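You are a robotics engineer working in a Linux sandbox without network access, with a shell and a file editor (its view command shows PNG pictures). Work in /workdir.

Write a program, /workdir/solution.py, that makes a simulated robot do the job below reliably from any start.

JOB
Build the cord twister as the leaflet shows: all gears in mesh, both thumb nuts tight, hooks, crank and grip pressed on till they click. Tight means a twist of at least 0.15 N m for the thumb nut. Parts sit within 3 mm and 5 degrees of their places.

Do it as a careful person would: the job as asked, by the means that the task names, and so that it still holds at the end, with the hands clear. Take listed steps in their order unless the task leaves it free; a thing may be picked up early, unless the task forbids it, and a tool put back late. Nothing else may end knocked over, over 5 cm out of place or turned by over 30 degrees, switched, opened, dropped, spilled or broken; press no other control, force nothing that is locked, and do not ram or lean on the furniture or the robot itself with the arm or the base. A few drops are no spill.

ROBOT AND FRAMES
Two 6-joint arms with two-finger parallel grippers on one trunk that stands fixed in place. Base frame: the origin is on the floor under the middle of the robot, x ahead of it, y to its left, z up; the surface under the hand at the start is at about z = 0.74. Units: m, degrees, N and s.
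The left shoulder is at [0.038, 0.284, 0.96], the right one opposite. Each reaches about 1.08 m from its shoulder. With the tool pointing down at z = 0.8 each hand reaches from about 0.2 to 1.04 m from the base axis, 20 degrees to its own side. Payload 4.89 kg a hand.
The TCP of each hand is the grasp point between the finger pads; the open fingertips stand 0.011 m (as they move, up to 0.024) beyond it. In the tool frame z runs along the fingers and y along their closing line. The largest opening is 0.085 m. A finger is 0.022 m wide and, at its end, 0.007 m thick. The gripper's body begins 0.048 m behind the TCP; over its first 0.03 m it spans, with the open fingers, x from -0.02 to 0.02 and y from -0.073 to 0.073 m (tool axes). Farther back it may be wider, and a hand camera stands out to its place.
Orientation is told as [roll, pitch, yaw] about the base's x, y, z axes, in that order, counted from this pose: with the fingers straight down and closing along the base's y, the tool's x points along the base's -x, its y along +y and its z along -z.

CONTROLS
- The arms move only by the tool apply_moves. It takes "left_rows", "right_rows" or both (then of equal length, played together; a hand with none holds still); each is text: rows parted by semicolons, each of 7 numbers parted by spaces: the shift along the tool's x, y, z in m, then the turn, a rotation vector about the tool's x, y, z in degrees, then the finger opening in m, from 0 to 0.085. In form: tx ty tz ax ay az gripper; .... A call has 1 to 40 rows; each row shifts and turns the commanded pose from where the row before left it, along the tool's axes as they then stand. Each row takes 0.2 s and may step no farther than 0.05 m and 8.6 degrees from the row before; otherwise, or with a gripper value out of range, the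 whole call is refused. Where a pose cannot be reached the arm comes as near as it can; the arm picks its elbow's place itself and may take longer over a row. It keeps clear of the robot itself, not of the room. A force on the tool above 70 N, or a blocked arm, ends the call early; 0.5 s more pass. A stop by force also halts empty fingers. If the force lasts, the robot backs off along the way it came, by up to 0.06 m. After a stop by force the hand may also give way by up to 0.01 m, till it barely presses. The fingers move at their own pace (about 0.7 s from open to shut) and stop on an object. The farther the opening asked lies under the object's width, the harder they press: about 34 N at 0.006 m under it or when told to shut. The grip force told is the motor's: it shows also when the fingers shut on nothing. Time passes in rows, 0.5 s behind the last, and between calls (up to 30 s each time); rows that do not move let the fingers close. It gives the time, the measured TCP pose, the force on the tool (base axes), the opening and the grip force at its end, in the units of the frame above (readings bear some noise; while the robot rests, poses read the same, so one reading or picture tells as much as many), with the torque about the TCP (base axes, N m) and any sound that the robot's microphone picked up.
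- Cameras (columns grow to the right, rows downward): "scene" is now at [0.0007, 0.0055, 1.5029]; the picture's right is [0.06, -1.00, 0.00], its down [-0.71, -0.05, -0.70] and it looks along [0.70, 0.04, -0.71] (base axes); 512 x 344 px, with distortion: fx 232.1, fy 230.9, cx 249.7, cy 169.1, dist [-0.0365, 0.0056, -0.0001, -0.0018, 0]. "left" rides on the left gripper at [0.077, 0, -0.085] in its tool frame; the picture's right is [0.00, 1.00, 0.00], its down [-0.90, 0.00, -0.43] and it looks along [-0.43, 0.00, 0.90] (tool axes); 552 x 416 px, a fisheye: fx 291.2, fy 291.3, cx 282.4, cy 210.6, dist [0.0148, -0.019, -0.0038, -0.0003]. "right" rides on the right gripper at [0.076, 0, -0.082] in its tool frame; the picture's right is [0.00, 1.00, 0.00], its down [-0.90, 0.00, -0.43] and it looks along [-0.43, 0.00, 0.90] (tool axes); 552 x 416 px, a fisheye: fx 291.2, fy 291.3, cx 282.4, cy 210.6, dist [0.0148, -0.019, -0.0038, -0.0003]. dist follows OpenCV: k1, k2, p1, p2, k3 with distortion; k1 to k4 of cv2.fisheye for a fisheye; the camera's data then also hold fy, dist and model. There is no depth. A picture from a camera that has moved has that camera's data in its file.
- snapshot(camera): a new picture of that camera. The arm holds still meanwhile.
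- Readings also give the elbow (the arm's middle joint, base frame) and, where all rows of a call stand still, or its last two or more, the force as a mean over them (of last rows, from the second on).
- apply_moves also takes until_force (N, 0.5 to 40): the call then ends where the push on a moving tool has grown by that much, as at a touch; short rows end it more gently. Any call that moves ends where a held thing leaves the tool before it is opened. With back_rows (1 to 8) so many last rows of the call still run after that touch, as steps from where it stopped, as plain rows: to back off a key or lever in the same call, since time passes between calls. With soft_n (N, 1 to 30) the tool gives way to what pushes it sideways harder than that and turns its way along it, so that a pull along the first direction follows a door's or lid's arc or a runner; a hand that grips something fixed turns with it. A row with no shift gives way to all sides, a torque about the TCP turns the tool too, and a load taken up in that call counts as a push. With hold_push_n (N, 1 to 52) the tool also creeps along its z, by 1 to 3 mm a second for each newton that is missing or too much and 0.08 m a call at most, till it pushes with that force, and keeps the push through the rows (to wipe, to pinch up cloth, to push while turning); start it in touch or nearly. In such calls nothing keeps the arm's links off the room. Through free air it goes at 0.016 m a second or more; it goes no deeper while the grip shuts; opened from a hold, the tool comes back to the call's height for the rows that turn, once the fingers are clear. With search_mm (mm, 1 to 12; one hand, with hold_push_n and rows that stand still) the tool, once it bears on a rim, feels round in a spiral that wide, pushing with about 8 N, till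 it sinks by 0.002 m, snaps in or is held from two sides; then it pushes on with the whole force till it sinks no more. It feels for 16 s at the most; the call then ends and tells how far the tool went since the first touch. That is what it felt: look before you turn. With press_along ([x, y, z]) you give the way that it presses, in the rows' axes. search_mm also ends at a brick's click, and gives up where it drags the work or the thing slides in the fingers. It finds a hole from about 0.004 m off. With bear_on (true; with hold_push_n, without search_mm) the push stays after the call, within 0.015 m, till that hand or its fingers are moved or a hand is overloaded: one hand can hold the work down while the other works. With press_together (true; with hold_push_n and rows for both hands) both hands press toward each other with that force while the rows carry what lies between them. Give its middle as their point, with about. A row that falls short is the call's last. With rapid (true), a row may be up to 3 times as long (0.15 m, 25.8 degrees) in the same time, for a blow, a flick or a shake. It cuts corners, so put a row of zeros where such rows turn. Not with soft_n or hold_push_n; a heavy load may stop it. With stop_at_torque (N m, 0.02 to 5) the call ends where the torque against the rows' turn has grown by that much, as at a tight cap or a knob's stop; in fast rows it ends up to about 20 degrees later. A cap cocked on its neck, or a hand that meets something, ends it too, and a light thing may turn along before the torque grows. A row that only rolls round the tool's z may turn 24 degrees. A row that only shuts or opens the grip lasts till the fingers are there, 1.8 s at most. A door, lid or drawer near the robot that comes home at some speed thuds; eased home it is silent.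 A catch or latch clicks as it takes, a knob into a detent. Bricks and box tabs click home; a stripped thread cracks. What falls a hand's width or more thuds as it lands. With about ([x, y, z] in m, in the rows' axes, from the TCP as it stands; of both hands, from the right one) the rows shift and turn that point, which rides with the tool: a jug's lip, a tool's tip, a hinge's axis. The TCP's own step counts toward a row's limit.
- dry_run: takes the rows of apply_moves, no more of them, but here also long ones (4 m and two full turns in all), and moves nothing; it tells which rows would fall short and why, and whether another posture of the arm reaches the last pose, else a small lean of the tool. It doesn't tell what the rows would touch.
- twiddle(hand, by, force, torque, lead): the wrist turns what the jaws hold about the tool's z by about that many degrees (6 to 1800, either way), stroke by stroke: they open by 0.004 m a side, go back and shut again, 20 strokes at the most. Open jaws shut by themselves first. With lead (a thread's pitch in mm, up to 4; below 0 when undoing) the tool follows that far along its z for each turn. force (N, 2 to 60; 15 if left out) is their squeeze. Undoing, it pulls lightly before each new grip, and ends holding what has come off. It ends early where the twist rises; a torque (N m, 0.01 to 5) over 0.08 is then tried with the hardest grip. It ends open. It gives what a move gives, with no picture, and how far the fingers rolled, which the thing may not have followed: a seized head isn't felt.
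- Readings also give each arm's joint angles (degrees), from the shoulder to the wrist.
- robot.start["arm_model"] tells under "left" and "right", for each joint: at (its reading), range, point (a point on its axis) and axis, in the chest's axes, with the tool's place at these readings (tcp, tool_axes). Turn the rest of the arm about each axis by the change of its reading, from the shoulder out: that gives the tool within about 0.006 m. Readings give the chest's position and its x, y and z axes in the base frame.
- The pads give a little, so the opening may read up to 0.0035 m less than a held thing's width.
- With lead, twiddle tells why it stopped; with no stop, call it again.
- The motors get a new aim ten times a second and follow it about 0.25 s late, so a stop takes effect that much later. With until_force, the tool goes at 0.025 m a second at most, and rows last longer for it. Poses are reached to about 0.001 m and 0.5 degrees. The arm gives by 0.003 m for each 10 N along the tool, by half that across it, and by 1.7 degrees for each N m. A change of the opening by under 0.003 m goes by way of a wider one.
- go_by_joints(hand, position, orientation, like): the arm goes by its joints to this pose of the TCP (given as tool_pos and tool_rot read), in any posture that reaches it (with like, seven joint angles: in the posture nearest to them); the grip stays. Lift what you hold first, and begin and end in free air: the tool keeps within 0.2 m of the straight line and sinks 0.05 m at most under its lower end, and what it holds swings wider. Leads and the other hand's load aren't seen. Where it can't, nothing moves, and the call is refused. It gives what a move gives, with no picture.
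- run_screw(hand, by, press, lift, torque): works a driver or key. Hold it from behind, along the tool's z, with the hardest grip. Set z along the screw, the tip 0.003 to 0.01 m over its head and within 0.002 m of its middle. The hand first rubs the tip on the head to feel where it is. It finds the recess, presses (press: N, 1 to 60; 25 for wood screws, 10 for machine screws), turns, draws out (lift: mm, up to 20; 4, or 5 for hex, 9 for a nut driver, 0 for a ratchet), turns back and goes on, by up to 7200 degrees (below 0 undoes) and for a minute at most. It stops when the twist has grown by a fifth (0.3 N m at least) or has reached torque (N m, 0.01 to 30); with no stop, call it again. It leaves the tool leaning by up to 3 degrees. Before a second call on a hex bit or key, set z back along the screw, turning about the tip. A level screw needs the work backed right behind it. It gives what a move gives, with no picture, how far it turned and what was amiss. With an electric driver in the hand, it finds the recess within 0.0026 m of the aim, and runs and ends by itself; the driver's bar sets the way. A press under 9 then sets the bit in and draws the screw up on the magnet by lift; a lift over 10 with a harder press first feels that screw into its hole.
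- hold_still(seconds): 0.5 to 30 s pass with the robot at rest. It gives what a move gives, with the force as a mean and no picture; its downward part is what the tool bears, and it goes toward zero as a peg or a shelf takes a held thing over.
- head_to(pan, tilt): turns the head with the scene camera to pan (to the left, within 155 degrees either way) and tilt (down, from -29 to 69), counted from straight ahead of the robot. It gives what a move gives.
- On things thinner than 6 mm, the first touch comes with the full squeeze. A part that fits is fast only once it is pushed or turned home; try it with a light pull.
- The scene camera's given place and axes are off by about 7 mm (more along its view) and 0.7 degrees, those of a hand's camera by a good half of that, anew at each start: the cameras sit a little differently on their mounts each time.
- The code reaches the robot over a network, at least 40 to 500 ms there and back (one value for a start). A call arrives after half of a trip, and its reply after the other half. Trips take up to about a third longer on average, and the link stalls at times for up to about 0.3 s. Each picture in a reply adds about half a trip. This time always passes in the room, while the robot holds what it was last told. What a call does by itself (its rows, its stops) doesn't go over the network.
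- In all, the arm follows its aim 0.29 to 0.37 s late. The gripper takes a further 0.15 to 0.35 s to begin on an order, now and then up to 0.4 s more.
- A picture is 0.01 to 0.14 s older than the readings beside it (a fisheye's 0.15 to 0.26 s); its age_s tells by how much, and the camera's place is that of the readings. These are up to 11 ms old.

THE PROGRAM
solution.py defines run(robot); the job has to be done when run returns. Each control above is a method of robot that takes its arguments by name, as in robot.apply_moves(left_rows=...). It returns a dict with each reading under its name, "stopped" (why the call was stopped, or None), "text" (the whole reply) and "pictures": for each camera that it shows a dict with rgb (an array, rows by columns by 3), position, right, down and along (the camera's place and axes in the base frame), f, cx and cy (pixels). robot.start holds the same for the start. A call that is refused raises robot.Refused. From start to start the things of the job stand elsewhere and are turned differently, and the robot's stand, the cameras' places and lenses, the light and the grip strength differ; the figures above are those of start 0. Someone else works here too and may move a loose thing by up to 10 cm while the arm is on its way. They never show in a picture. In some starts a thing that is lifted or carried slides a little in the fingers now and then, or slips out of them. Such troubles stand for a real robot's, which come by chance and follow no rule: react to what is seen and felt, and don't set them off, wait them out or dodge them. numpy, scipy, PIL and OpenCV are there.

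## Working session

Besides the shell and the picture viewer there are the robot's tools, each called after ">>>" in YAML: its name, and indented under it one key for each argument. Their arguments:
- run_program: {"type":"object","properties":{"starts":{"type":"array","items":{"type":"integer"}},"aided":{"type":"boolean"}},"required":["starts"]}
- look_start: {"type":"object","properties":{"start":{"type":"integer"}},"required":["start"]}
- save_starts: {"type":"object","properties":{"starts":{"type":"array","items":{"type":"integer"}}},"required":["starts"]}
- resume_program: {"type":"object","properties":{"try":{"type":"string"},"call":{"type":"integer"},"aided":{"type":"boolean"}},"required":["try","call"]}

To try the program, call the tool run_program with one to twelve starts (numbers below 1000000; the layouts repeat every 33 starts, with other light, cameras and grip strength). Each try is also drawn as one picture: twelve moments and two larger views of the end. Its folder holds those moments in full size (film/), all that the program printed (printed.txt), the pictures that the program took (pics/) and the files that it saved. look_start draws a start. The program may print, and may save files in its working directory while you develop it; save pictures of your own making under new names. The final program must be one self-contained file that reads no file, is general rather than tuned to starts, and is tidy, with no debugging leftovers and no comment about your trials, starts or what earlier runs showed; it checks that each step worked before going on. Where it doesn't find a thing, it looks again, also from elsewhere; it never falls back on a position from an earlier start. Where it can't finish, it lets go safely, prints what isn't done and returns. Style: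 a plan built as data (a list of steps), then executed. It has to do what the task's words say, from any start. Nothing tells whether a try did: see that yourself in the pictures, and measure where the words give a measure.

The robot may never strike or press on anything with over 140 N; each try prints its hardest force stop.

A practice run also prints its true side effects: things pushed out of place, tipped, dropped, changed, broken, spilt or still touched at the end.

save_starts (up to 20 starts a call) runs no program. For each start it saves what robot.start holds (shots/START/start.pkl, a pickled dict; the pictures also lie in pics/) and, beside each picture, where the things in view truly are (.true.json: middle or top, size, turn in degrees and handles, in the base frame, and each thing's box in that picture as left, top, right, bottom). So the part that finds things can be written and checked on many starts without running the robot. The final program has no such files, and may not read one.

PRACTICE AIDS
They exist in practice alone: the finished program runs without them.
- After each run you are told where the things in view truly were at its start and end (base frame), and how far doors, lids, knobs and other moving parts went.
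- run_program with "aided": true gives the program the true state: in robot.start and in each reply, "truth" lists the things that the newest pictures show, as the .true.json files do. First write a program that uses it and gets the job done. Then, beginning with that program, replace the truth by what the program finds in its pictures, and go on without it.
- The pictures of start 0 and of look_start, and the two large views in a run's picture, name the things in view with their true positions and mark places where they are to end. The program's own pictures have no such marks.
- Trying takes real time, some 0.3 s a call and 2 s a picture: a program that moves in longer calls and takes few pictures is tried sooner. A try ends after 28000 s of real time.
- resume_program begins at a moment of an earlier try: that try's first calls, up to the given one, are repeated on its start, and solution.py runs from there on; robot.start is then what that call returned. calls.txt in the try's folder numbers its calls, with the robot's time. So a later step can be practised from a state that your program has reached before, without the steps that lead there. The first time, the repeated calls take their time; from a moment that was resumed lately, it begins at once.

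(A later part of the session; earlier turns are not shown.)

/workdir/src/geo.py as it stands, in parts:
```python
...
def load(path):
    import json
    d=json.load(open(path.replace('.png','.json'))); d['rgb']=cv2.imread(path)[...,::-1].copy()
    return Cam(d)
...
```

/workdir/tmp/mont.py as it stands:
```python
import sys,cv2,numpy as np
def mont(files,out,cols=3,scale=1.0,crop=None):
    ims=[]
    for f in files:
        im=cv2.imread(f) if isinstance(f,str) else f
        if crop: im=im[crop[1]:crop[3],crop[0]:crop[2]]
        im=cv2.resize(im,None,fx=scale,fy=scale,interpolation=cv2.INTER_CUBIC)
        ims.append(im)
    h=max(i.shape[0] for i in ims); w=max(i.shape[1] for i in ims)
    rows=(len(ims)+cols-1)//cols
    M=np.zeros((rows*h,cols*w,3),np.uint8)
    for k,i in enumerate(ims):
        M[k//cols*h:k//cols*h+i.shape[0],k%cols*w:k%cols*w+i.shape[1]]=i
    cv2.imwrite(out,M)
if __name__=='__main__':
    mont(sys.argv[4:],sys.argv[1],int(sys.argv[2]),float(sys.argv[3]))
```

View /workdir/tmp/m.png

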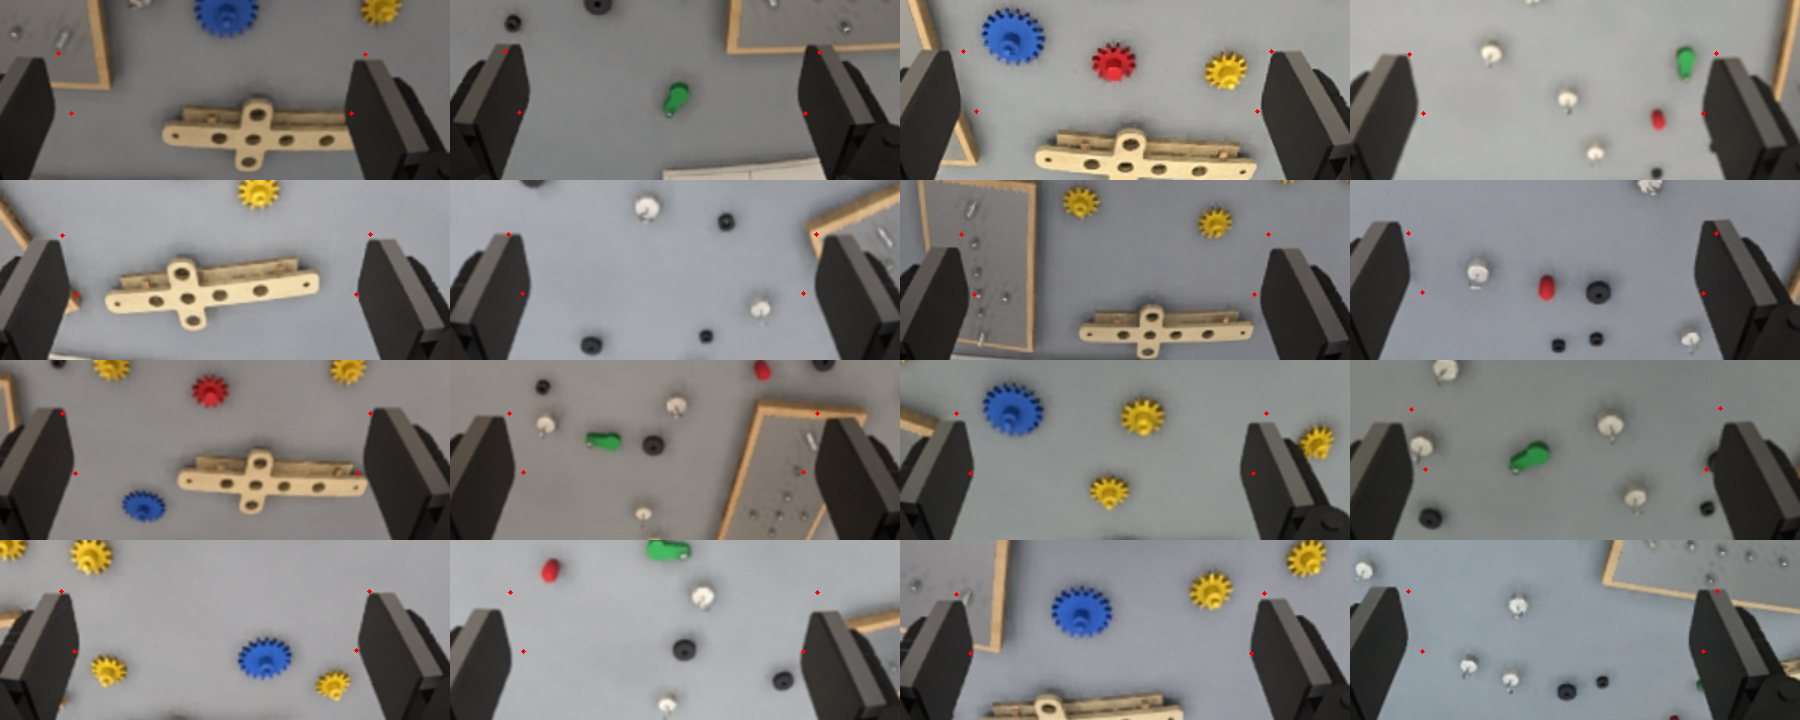

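```bash
cd /workdir; cat > tmp/lay.py <<'E'
import json,numpy as np
def layout(s):
    th={}
    for c in ['scene','left','right']:
        for t in json.load(open(f'/workdir/shots/{s}/pics/000_{c}.true.json'))['things']:
            th[(t['name'],tuple(t['centre']))]=t
    return list(th.values())
E
python3 - <<'E'
import sys; sys.path.insert(0,'/workdir/tmp')
from lay import *
import cv2
from mont import mont
S={'L':np.array([0.06,0.42]),'R':np.array([0.06,-0.42])}
ims=[]
for s in range(20):
    L=layout(s); b=[t for t in L if t['name']=='twister base'][0]; a=np.radians(b['yaw']); R=np.array([[np.cos(a),-np.sin(a)],[np.sin(a),np.cos(a)]]); c=np.array(b['centre'][:2])
    pins=np.array([[-48,0],[-3,0],[33,0],[69,0],[33,36],[33,-36]])*1e-3@R.T+c; studs=np.array([[-108,0],[108,0]])*1e-3@R.T+c
    d=lambda P,h:np.linalg.norm(np.atleast_2d(P)-S[h],axis=1)
    pl=[t for t in L if t['name']=='cross plate'][0]
    far=[(t['name'],round(min(d(t['centre'][:2],'L')[0],d(t['centre'][:2],'R')[0]),3)) for t in L if min(d(t['centre'][:2],'L')[0],d(t['centre'][:2],'R')[0])>0.905 and t is not b]
    print(s,b['yaw'],'pins L %.3f R %.3f'%(d(pins,'L').max(),d(pins,'R').max()),'studs L',d(studs,'L').round(3),'R',d(studs,'R').round(3),far)
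    im=np.full((260,420,3),255,np.uint8); T=lambda p:np.int32(np.round(np.c_[210-np.atleast_2d(p)[:,1]*300,260-(np.atleast_2d(p)[:,0]-0.4)*300]))
    for h in S: cv2.circle(im,tuple(T(S[h])[0].tolist()),int(0.91*300),(200,200,200),1)
    for t in L:
        a=np.radians(t['yaw']); Q=np.array([[np.cos(a),-np.sin(a)],[np.sin(a),np.cos(a)]])
        if t['size'][0]>0.1: cv2.polylines(im,[T((np.array([[1,1],[1,-1],[-1,-1],[-1,1]])*np.array(t['size'][:2])/2)@Q.T+t['centre'][:2])],True,(0,120,200),1)
        else: cv2.circle(im,tuple(T(np.array(t['centre'][:2]))[0].tolist()),int(t['size'][0]*150),{'hook gear':(0,200,220),'idler gear':(0,0,220),'large gear':(220,0,0),'crank':(0,180,0),'cord hook':(150,150,150)}.get(t['name'],(0,0,0)),-1)
    for p in np.r_[pins,studs]: cv2.circle(im,tuple(T(p)[0].tolist()),1,(0,0,0),-1)
    cv2.putText(im,str(s),(5,20),0,0.6,(0,0,0)); ims.append(im[20:220])
mont(ims,'tmp/m.png',4,1)
E
```

```text
0 -90.0 pins L 0.906 R 0.831 studs L [0.804 0.922] R [0.863 0.764] []
1 5.0 pins L 0.904 R 0.866 studs L [0.767 0.936] R [0.703 0.902] [('spacer', np.float64(0.919))]
2 -154.0 pins L 0.963 R 0.902 studs L [0.997 0.886] R [0.962 0.746] [('cord hook', np.float64(0.915))]
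3 -7.0 pins L 0.996 R 0.893 studs L [0.839 1.031] R [0.74  0.928] [('cross plate', np.float64(0.916))]
4 -7.0 pins L 1.036 R 0.874 studs L [0.885 1.07 ] R [0.714 0.91 ] [('large gear', np.float64(0.925)), ('hook gear', np.float64(1.009))]
5 162.0 pins L 1.013 R 0.846 studs L [1.07  0.867] R [0.896 0.722] [('cross plate', np.float64(0.913))]
6 -80.0 pins L 1.025 R 0.901 studs L [0.906 1.053] R [0.897 0.858] [('cross plate', np.float64(0.953)), ('cord hook', np.float64(1.017))]
7 -101.0 pins L 0.844 R 0.789 studs L [0.76  0.847] R [0.832 0.69 ] []
8 -96.0 pins L 0.966 R 0.889 studs L [0.878 0.97 ] R [0.923 0.813] [('cord hook', np.float64(0.965))]
9 -88.0 pins L 1.014 R 0.845 studs L [0.902 1.036] R [0.857 0.794] [('cross plate', np.float64(0.942)), ('cord hook', np.float64(0.977))]
10 -85.0 pins L 0.969 R 0.860 studs L [0.857 0.991] R [0.875 0.808] [('large gear', np.float64(0.986)), ('spacer', np.float64(1.002))]
11 -81.0 pins L 0.995 R 0.786 studs L [0.862 1.026] R [0.778 0.745] [('cross plate', np.float64(0.944))]
12 174.0 pins L 0.948 R 0.995 studs L [1.005 0.8  ] R [1.045 0.871] [('spacer', np.float64(0.914)), ('cross plate', np.float64(0.906)), ('thumb nut', np.float64(0.968))]
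13 -90.0 pins L 0.880 R 0.857 studs L [0.783 0.891] R [0.891 0.783] [('cord hook', np.float64(0.93))]
14 -93.0 pins L 0.923 R 0.824 studs L [0.824 0.936] R [0.857 0.755] [('hook gear', np.float64(0.996)), ('cord hook', np.float64(0.973))]
15 -93.0 pins L 0.931 R 0.854 studs L [0.836 0.941] R [0.887 0.783] []
16 163.0 pins L 0.908 R 0.894 studs L [0.967 0.756] R [0.938 0.789] [('cord hook', np.float64(0.991))]
17 -66.0 pins L 0.998 R 0.855 studs L [0.846 1.032] R [0.818 0.829] [('spacer', np.float64(0.924))]
18 -90.0 pins L 0.891 R 0.951 studs L [0.808 0.894] R [0.987 0.87 ] [('spacer', np.float64(0.979))]
19 -90.0 pins L 0.912 R 0.834 studs L [0.81  0.928] R [0.865 0.768] [('idler gear', np.float64(0.964)), ('cord hook', np.float64(0.929))]
```

View /workdir/tmp/m.png

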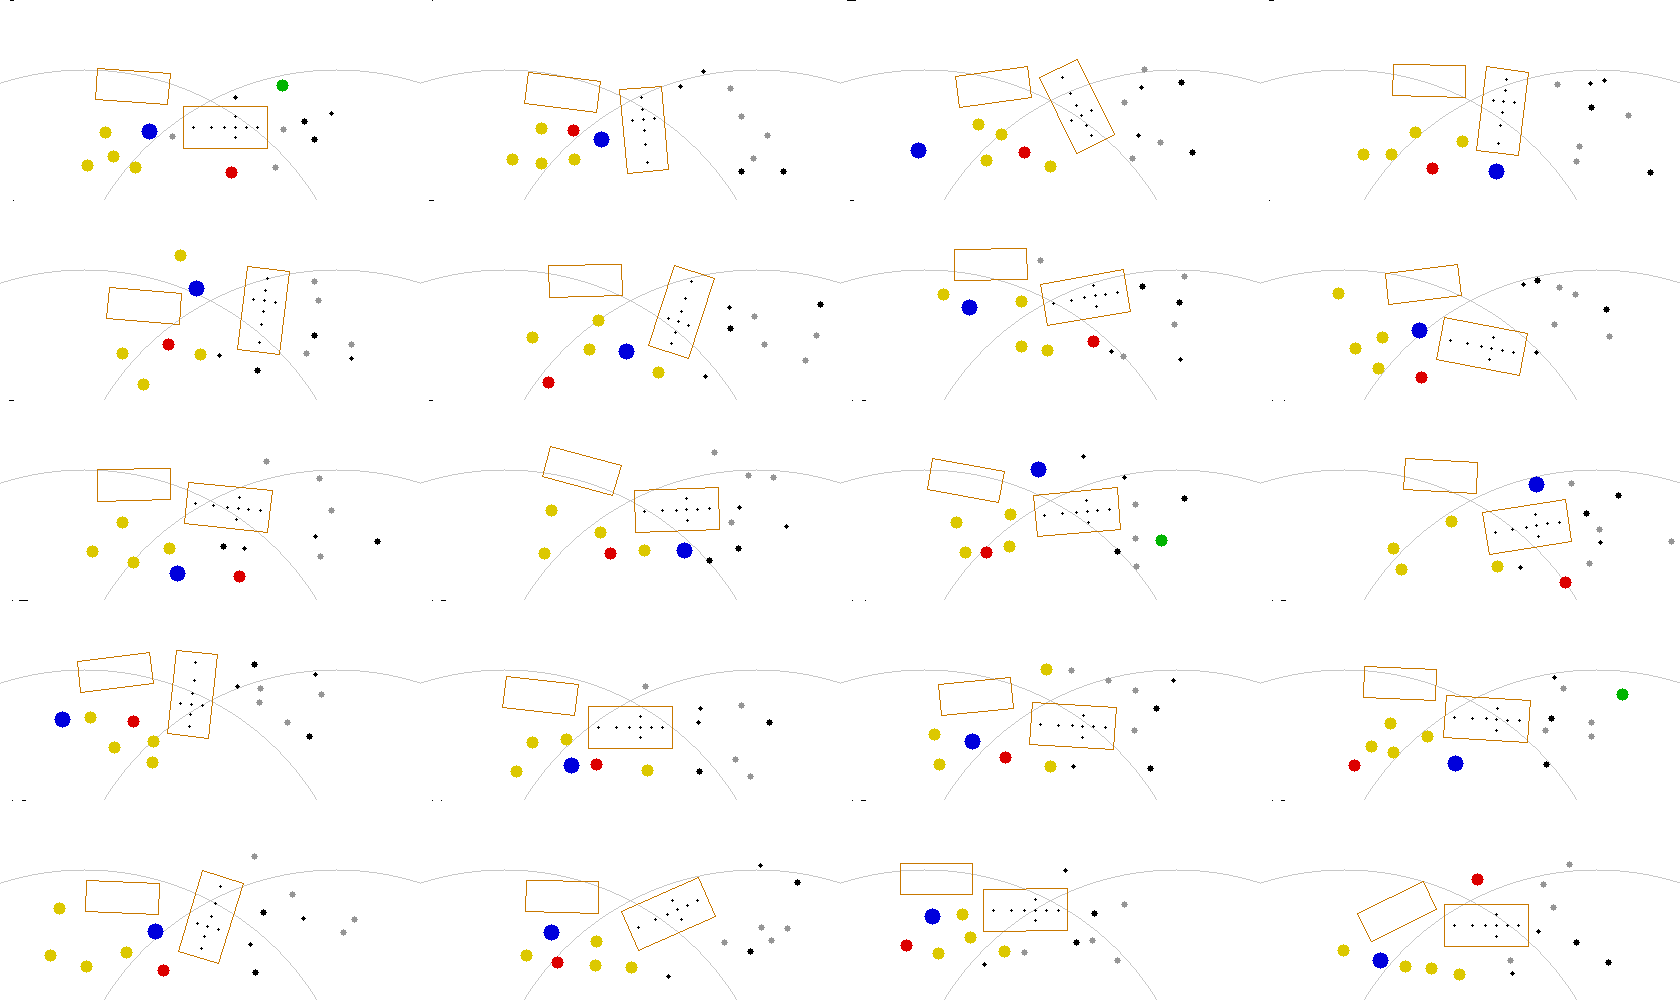

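```bash
cd /workdir; mkdir -p parts; cat > parts/10_geometry.py <<'E'
# ------------------------------------------------------------------ geometry

MM = 0.001
UP = np.array([0.0, 0.0, 1.0])
TOOL_DOWN = np.diag([-1.0, 1.0, -1.0])


def turn(vector):
    """Rotation matrix of a rotation vector given in degrees."""
    return cv2.Rodrigues(np.radians(np.asarray(vector, float)))[0]


def turn_vector(matrix):
    return Rotation.from_matrix(matrix).as_rotvec(degrees=True)


def wrap(angle, period=360.0):
    return (angle + period / 2) % period - period / 2


def bearing(vector):
    return math.degrees(math.atan2(vector[1], vector[0]))


def gap(a, b):
    """Distance between two points, seen from above."""
    return math.hypot(a[0] - b[0], a[1] - b[1])


class Pose:
    """A place p and a rotation R."""

    def __init__(self, p=(0, 0, 0), R=None):
        self.p = np.array(p, float)
        self.R = np.eye(3) if R is None else R

    @staticmethod
    def flat(x, y, z, yaw=0.0):
        return Pose((x, y, z), turn((0, 0, yaw)))

    def __matmul__(self, other):
        return Pose(self(other.p), self.R @ other.R)

    def __call__(self, points):
        return np.asarray(points, float) @ self.R.T + self.p

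    def inverse(self):
        return Pose(-self.R.T @ self.p, self.R.T)

    def shifted(self, shift):
        return Pose(self.p + shift, self.R)

    def raised(self, height):
        return self.shifted(UP * height)

    def nudged(self, step):
        """Shifted by step[:3] (mm) and turned in place by step[3:] (degrees), in the outer axes."""
        return Pose(self.p + step[:3] * MM, turn(step[3:]) @ self.R)

    @property
    def yaw(self):
        return bearing(self.R[:, 0])

    @property
    def tilt(self):
        return math.degrees(math.acos(np.clip(self.R[2, 2], -1, 1)))


def tool_axes(yaw, lean=0.0):
    """Tool pointing down, turned by yaw, with its fingers swung away from the camera by lean."""
    return turn((0, 0, yaw)) @ turn((0, -lean, 0)) @ TOOL_DOWN


def tool_yaw(R):
    return bearing(np.cross(R[:, 1], UP))


E
cat > parts/20_camera.py <<'E'
# ------------------------------------------------------------------ pictures

class View:
    """A picture of a hand camera. `fix` corrects the camera's stated place, in its own axes."""

    def __init__(self, picture, fix, tool=None, width=0.085):
        self.rgb = picture["rgb"].astype(np.float32)
        axes = np.array([picture["right"], picture["down"], picture["along"]], float).T
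        self.stated = Pose(picture["position"], Rotation.from_matrix(axes).as_matrix())
        self.focus = np.array([picture["f"], picture["fy"]])
        self.centre = np.array([picture["cx"], picture["cy"]])
        self.dist = np.array(picture["dist"], float)
        self.tool, self.width = tool, width
        self.correct(fix)

    def correct(self, fix):
        self.eye = self.stated @ Pose().nudged(fix)

    def bulge(self, angle):
        k, a = self.dist, angle * angle
        return 1 + a * (k[0] + a * (k[1] + a * (k[2] + a * k[3])))

    def project(self, points):
        q = (np.asarray(points, float) - self.eye.p) @ self.eye.R
        radius = np.hypot(q[..., 0], q[..., 1]) + 1e-12
        angle = np.minimum(np.arctan2(radius, q[..., 2]), 1.45)
        return q[..., :2] * (angle * self.bulge(angle) / radius)[..., None] * self.focus + self.centre

    def rays(self, pixels):
        q = (np.asarray(pixels, float) - self.centre) / self.focus
        radius = np.hypot(q[..., 0], q[..., 1]) + 1e-12
        angle = radius
        for _ in range(6):
            angle = radius / self.bulge(angle)
        ray = np.concatenate([q * (np.sin(angle) / radius)[..., None], np.cos(angle)[..., None]], -1)
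        return ray @ self.eye.R.T

    def at_height(self, pixels, z):
        ray = self.rays(pixels)
        return self.eye.p + ray * ((z - self.eye.p[2]) / np.minimum(ray[..., 2], -1e-3))[..., None]


def sample(image, pixels):
    pixels = np.asarray(pixels, np.float32)
    return cv2.remap(image, pixels[..., 0], pixels[..., 1], cv2.INTER_CUBIC, borderMode=cv2.BORDER_REPLICATE)


def silhouette(view, solids, pose):
    """Points (in the thing's own axes) on the outline of a union of convex solids, and the outline's normals."""
    spots, hulls = [], []
    for solid in solids:
        pixels = view.project(pose(solid))
        order = cv2.convexHull(pixels.astype(np.float32), clockwise=False, returnPoints=False)[:, 0]
        order = np.append(order, order[0])
        hull, corners = pixels[order], solid[order]
        sides = np.diff(hull, axis=0)
        length = np.hypot(sides[:, 0], sides[:, 1]) + 1e-9
        run = np.append(0, np.cumsum(length))
        at = np.linspace(0, run[-1], int(np.clip(run[-1] / 1.3, 4, 400)), endpoint=False)
        k = np.searchsorted(run, at, side="right") - 1
        share = ((at - run[k]) / length[k])[:, None]
        spots.append((corners[k] + share * (corners[k + 1] - corners[k]), hull[k] + share * sides[k],
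                      np.c_[sides[k, 1], -sides[k, 0]] / length[k, None]))
        hulls.append(hull)
    points, pixels, normals = (np.concatenate(column) for column in zip(*spots))
    corner = np.floor(pixels.min(0)) - 5
    size = ((np.ceil(pixels.max(0)) + 5 - corner) * 3).astype(int)
    cover = np.zeros((size[1], size[0]), np.uint8)
    for hull in hulls:
        cv2.fillConvexPoly(cover, np.round((hull - corner) * 48).astype(np.int32), 1, shift=4)
    free = np.ones(len(points), bool)
    for out in (0.8, 1.6, 2.4):
        k = np.round((pixels + out * normals - corner) * 3).astype(int)
        free &= cover[k[:, 1], k[:, 0]] == 0
    return points[free], normals[free]


def find_edges(image, pixels, normals, reach):
    """Along each normal, where the image falls most steeply: offsets (px) and the drops there."""
    steps = np.arange(-reach - 1, reach + 1.01, 0.25)
    profile = sample(image, pixels[:, None] + normals[:, None] * steps[None, :, None])
    drop, steps = profile[:, :-6] - profile[:, 6:], steps[3:-3]
    row, last = np.arange(len(pixels)), len(steps) - 2
    k = np.clip(np.argmax(drop * np.exp(-0.5 * (steps / reach) ** 2), 1), 1, last)
    for _ in range(3):
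        k = np.clip(k + (drop[row, k + 1] > drop[row, k]) - (drop[row, k - 1] > drop[row, k]), 1, last)
    before, peak, after = drop[row, k - 1], drop[row, k], drop[row, k + 1]
    return steps[k] + 0.25 * np.clip(0.5 * (before - after) / np.minimum(before - 2 * peak + after, -1e-6), -1, 1), peak


E
cat > parts/00_head.py <<'E'
"""Builds the cord twister: finds the parts with the hand cameras, then works through the leaflet's steps."""

import math
from dataclasses import dataclass, field

import cv2
import numpy as np
from scipy.optimize import least_squares
from scipy.spatial.transform import Rotation


E
cat > tmp/dims.py <<'E'
import sys,json,glob; sys.path.insert(0,'/workdir/tmp')
from mont import mont
for f in ('00_head','10_geometry','20_camera'): exec(open(f'/workdir/parts/{f}.py').read())
def loadv(path,fix):
    d=json.load(open(path.replace('.png','.json'))); d['rgb']=cv2.imread(path)[...,::-1].copy(); return View(d,fix)
def drum(*prof,at=(0,0),n=48):
    a=np.linspace(0,2*np.pi,n,endpoint=False)
    return np.vstack([np.c_[at[0]+r*np.cos(a),at[1]+r*np.sin(a),np.full(n,z)] for r,z in prof])*MM
def prism(o,z0,z1): o=np.array(o,float); return np.vstack([np.c_[o,np.full(len(o),z)] for z in (z0,z1)])*MM
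def gear(n,root,tip,h,w0,w1,w2,hub,hh,ch,sr=None,sh=None):
    mid=tip-3.0
    t=prism([(root-1,w0),(mid,w1),(tip,w2),(tip,-w2),(mid,-w1),(root-1,-w0)],0,h)
    S=[drum((root,0),(root,h)),drum((hub,h),(hub,hh-ch),(hub-ch,hh))]+[t@turn((0,0,360*k/n)).T for k in range(n)]
    if sr: S.append(drum((sr,hh),(sr,sh-0.8),(sr-0.8,sh)))
    return S
def show(v,P,pose,half=50,sc=4):
    c=v.project(pose.p+[0,0,0.01]).astype(int); o=c-half
    im=cv2.resize(np.ascontiguousarray(v.rgb[max(o[1],0):o[1]+2*half,o[0]:o[0]+2*half,::-1]).astype(np.uint8),None,fx=sc,fy=sc,interpolation=cv2.INTER_CUBIC)
    for u in (v.project(pose(P))-o+0.5)*sc-0.5: cv2.circle(im,(int(round(u[0])),int(round(u[1]))),0,(255,0,255),-1)
    return im[::-1,::-1]
def fit(name,shape,x0,pos,w,fix,freefix=False,half=50):
    V=[loadv(f,fix) for f in sorted(glob.glob(f'/workdir/runs/005_start0/{name}_*.png'))]
    V=[v for v in V if 120<v.project(np.array([pos[0],pos[1],0.75]))[1]<240]
    F=[v.rgb@np.array(w,np.float32) for v in V]; n=len(x0)
    x=np.r_[x0,pos[0]*1e3,pos[1]*1e3,pos[2],fix]; xx=x.copy()
    pose=lambda x:Pose.flat(x[n]*MM,x[n+1]*MM,0.74,x[n+2])
    for reach in (6,5,4,3,3,2,2,2):
        obs=[]; S=shape(*x[:n]); allp=np.vstack(S)
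        for v,f in zip(V,F):
            v.correct(x[n+3:]); P,N=silhouette(v,S,pose(x)); uv=v.project(pose(x)(P)); d,g=find_edges(f,uv,N,reach); ok=g>0.25*np.median(g)
            obs.append((uv[ok]+N[ok]*d[ok,None],N[ok]))
        def res(x):
            S=shape(*x[:n]); r=[]
            for v,(q,N) in zip(V,obs):
                v.correct(x[n+3:]); D=np.max([[cv2.pointPolygonTest(h,(float(a),float(b)),True) for a,b in q] for h in [cv2.convexHull(v.project(pose(x)(s)).astype(np.float32)) for s in S]],0); r.append(D)
            return np.r_[np.concatenate(r),(x-xx)[:n+3]*0.3,(x-xx)[n+3:]*(np.array([.1,.1,.1,3,3,3]) if freefix else 100)]
        def jac(x):
            r=res(x); return np.array([(res(x+e*0.03)-r)/0.03 for e in np.eye(len(x))]).T
        r=res(x); J=jac(x); W=1/(1+(r/(0.25*reach))**2); W[-len(x):]=1; x=x-np.linalg.solve(J.T@(J*W[:,None]),J.T@(W*r))
    print(name,x[:n].round(2),x[n:n+3].round(2),x[n+3:].round(2),np.median(abs(res(x))).round(2))
    return [show(v,silhouette(v,shape(*x[:n]),pose(x))[0],pose(x),half,200/half) for v in V[:4]],x[n+3:]
if __name__=='__main__':
    x=np.load('/workdir/tmp/x_right0.npy'); fr=np.r_[x[:3]*1e3,np.degrees(x[3:6])]; ims=[]
    a,fl=fit('hg',lambda *p:gear(12,*p),[14,20.5,8,1.7,1.7,.5,7.5,23,1,3,30],(0.679,0.322,-61),(.5,.5,-1),np.zeros(6),True); ims+=a
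    ims+=fit('lg',lambda *p:gear(18,*p),[23,29.5,8,1.7,1.7,.5,7.5,23,1,3,30],(0.764,0.203,-148),(-.7,-.3,1),fl,True,70)[0]
    ims+=fit('id',lambda *p:gear(12,*p),[14,20.5,8,1.7,1.7,.5,7.5,23,1],(0.625,-0.071,-89),(1,-.5,-.5),fl,True)[0]
    ims+=fit('sp',lambda r,h:[drum((r,0),(r,h))],[8,9.5],(0.824,-0.404,0),(-.3,-.4,-.3),fr,half=30)[0]
    ims+=fit('nut',lambda r,h,r2,h2:[drum((r,h2),(r,h)),drum((r2,0),(r2,h2))],[13,14,8,4],(0.736,-0.347,0),(-.3,-.4,-.3),fr,half=40)[0]
    ims+=fit('grip',lambda r0,r1,z1,z2,r3,h:[drum((r0,0),(r1,z1),(r1,z2),(r3,h))],[6.5,8,8,22,5,28],(0.6405,-0.145,0),(1,-.5,-.5),fr,half=40)[0]
    ims+=fit('crank',lambda r,h,r2,l,h2:[drum((r,0),(r,h)),np.vstack([drum((r2,0),(r2,h2)),drum((r2,0),(r2,h2),at=(l,0))])],[10.5,12,7.5,24,11],(0.9075,-0.2345,-26),(-.6,1,-.4),fr,half=50)[0]
    mont(ims,'/workdir/tmp/m.png',7,0.68)
E
time python3 tmp/dims.py
```

```text
hg [12.64 17.98  8.01  0.06  1.1   0.18  9.21 20.63 -2.01  7.23 27.54] [678.43 322.46 -61.5 ] [-1.2   2.16  0.01  0.98  0.78  0.15] 0.97
lg [ 2.530e+01  3.056e+01  7.260e+00  1.000e-02  1.930e+00  1.400e-01
  9.590e+00  2.294e+01 -3.200e-01  6.450e+00  2.984e+01] [ 764.35  201.66 -147.43] [ -5.33   6.77 -11.79   1.93   2.46  -0.37] 1.13
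id [13.83 19.81  7.57  1.44  1.12  0.18 11.5  21.1   0.42] [625.02 -70.73 -89.22] [-2.31  4.27 -7.37  1.66  1.8   0.09] 0.85
sp [7.89 9.46] [ 8.2459e+02 -4.0356e+02  1.5000e-01] [ -0.17   2.65 -12.68  -0.13   0.1   -0.08] 0.29
nut [12.79 13.45  7.5   5.19] [ 7.3630e+02 -3.4614e+02 -4.7000e-01] [ -0.18   2.65 -12.68  -0.13   0.09  -0.08] 0.27
grip [ 4.45  8.1  12.4  24.78  7.11 27.2 ] [ 642.04 -147.94   -0.75] [ -0.18   2.65 -12.68  -0.13   0.09  -0.08] 1.28
crank [10.07 12.    6.41 25.38 12.14] [ 907.9  -233.48  -25.54] [ -0.18   2.65 -12.68  -0.13   0.09  -0.08] 0.4
real	0m31.487s
user	0m31.133s
sys	0m0.220s
```

View /workdir/tmp/m.png

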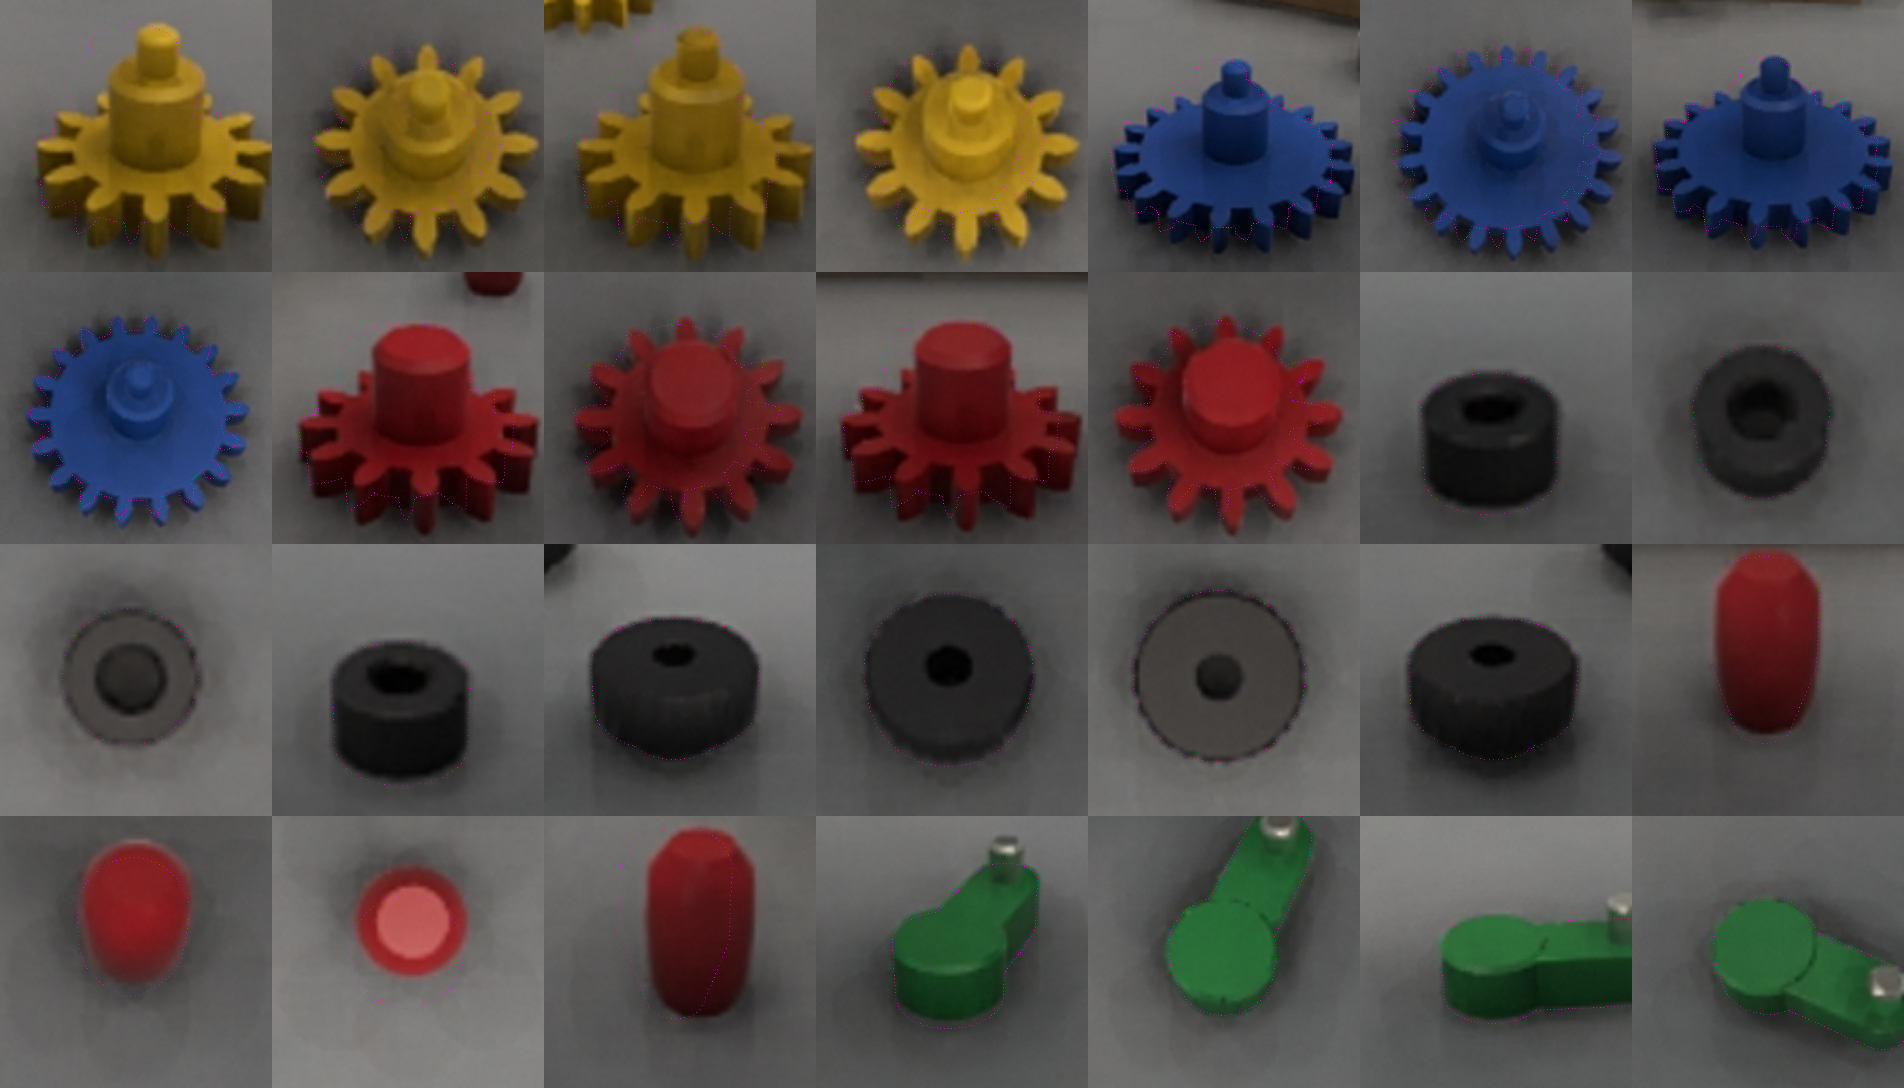

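```bash
cd /workdir; python3 - <<'E'
s=open('parts/20_camera.py').read()
i=s.index('def find_edges')
s=s[:i]+'''def find_edges(view, tint, pixels, normals, reach):
    """Along each normal, where the tint falls most steeply: the offsets (px) and the drops there."""
    steps = np.arange(-reach - 2, reach + 2.01, 0.25)
    line = pixels[:, None] + normals[:, None] * steps[None, :, None]
    level, colour = sample(view.tint(tint), line), sample(view.rgb, line)
    drop = level[:, :-8] - level[:, 8:]
    change = np.linalg.norm(colour[:, 1:-7] - colour[:, 7:-1], axis=2)
    steps, row = steps[4:-4], np.arange(len(pixels))
    k = np.clip(np.argmax(drop * np.exp(-0.5 * (steps / reach) ** 2), 1), 1, len(steps) - 2)
    strength = drop[row, k]
    for _ in range(4):
        k = np.clip(k + (change[row, k + 1] > change[row, k]) - (change[row, k - 1] > change[row, k]), 1, len(steps) - 2)
    before, peak, after = change[row, k - 1], change[row, k], change[row, k + 1]
    bend = np.minimum(before - 2 * peak + after, -1e-6)
    return steps[k] + 0.25 * np.clip(0.5 * (before - after) / bend, -1, 1), strength


'''
s=s.replace('''    def __init__(self, picture, fix, tool=None, width=0.085):
        self.rgb = picture["rgb"].astype(np.float32)
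''','''    def __init__(self, picture, fix, grey, tool=None, width=0.085):
        self.rgb = (picture["rgb"] / grey).astype(np.float32)
        self.tints = {}
''').replace('''    def bulge(self''','''    def tint(self, name):
        """How much each pixel looks like the named material."""
        if name not in self.tints:
            r, g, b = cv2.split(cv2.GaussianBlur(self.rgb, (0, 0), 0.6))
            self.tints[name] = TINTS[name](r, g, b, r + g + b + 0.25)
        return self.tints[name]

    def bulge(self''').replace('''class View:
    """A picture of a hand camera. `fix` corrects the camera's stated place, in its own axes."""
''','''TINTS = {
    "yellow": lambda r, g, b, total: 2.5 * (np.minimum(r, g) - b) / total,
    "red": lambda r, g, b, total: 2.0 * (r - np.maximum(g, b)) / total,
    "blue": lambda r, g, b, total: 2.5 * (b - r) / total,
    "green": lambda r, g, b, total: 3.0 * (g - np.maximum(r, b)) / total,
    "wood": lambda r, g, b, total: 4.5 * (r - b) / total,
    "dark": lambda r, g, b, total: -np.log(np.maximum(np.maximum(r, g), b) + 0.08),
    "white": lambda r, g, b, total: 1.6 * np.log(0.5 * (g + b) + 0.08),
    "pale": lambda r, g, b, total: 1.6 * np.log(0.5 * (r + g) + 0.08) + 2.0 * (r - b) / total,
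}


class View:
    """A picture of a hand camera, with the table's grey as 1. `fix` corrects the camera's stated place."""
''')
open('parts/20_camera.py','w').write(s)
s=open('tmp/dims.py').read()
s=s.replace("return View(d,fix)","return View(d,fix,np.array([108,108,110.]))").replace("o[0]+2*half,::-1]).astype","o[0]+2*half,::-1]*108).clip(0,255).astype")
s=s.replace("F=[v.rgb@np.array(w,np.float32) for v in V]","F=[w]*len(V)").replace("find_edges(f,uv","find_edges(v,f,uv")
s=s.replace("    for reach in (6,5,4,3,3,2,2,2):","    for it,reach in enumerate((10,9,8,7,6,5,4,3,3,2,2,2)):").replace("(x-xx)[:n+3]*0.3,","(x-xx)[:n]*(30 if it<7 else 1),(x-xx)[n:n+3]*0.3,")
s=s.replace("(.5,.5,-1)","'yellow'").replace("(-.7,-.3,1)","'blue'").replace("(1,-.5,-.5)","'red'").replace("(-.3,-.4,-.3)","'dark'").replace("(-.6,1,-.4)","'green'").replace("(0.6405,-0.145,0)","(0.642,-0.149,0)")
s=s.replace("    mont(ims","    ims+=fit('hook',lambda r,h:[drum((r,h))],[10.5,13],(0.77,-0.243,0),'white',fr,half=40)[0]\n    mont(ims").replace(",7,0.68)",",8,0.6)")
s=s.replace("cv2.circle(im,(int(round(u[0])),int(round(u[1]))),0,","cv2.circle(im,(int(round(u[0])),int(round(u[1]))),1,")
s=s.replace("np.zeros(6),True)","np.array([2.,-1,0,0,0,0]),True)")
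s="import numpy as np; np.set_printoptions(suppress=True,linewidth=200)\n"+s
open('tmp/dims.py','w').write(s)
E
time python3 tmp/dims.py
```

```text
hg [14.61 20.9   7.63  1.96  2.1   0.76  8.08 22.95  1.17  3.33 30.35] [678.18 322.64 -60.97] [ 3.15  2.91 -1.49  0.99  0.48 -0.17] 0.26
lg [23.83 30.4   7.5   1.73  1.97  0.69  7.93 23.32  1.26  3.42 30.48] [ 763.17  203.67 -148.27] [ 4.32  2.47 -3.17  0.69  0.06 -0.09] 0.24
id [14.95 21.59  7.94  1.96  2.08  0.69  8.3  23.83  1.32] [624.83 -70.37 -88.18] [ 3.91  3.32 -6.1   0.97  0.33 -0.56] 0.25
sp [7.89 9.45] [ 824.59 -403.56    0.79] [ -0.17   2.65 -12.68  -0.13   0.1   -0.08] 0.28
nut [12.78 13.45  7.5   5.1 ] [ 736.3  -346.13   -0.68] [ -0.18   2.65 -12.68  -0.13   0.09  -0.08] 0.28
grip [ 6.34  7.97  8.07 21.39  5.17 27.14] [ 646.18 -148.56    0.34] [ -0.18   2.65 -12.68  -0.13   0.09  -0.08] 0.26
crank [10.15 12.    6.57 25.33 11.86] [ 907.88 -233.46  -25.73] [ -0.18   2.65 -12.68  -0.13   0.09  -0.08] 0.49
hook [10.48 13.7 ] [ 770.83 -242.56   -0.07] [ -0.17   2.66 -12.68  -0.14   0.09  -0.08] 0.31
real	1m17.909s
user	1m16.864s
sys	0m0.326s
```

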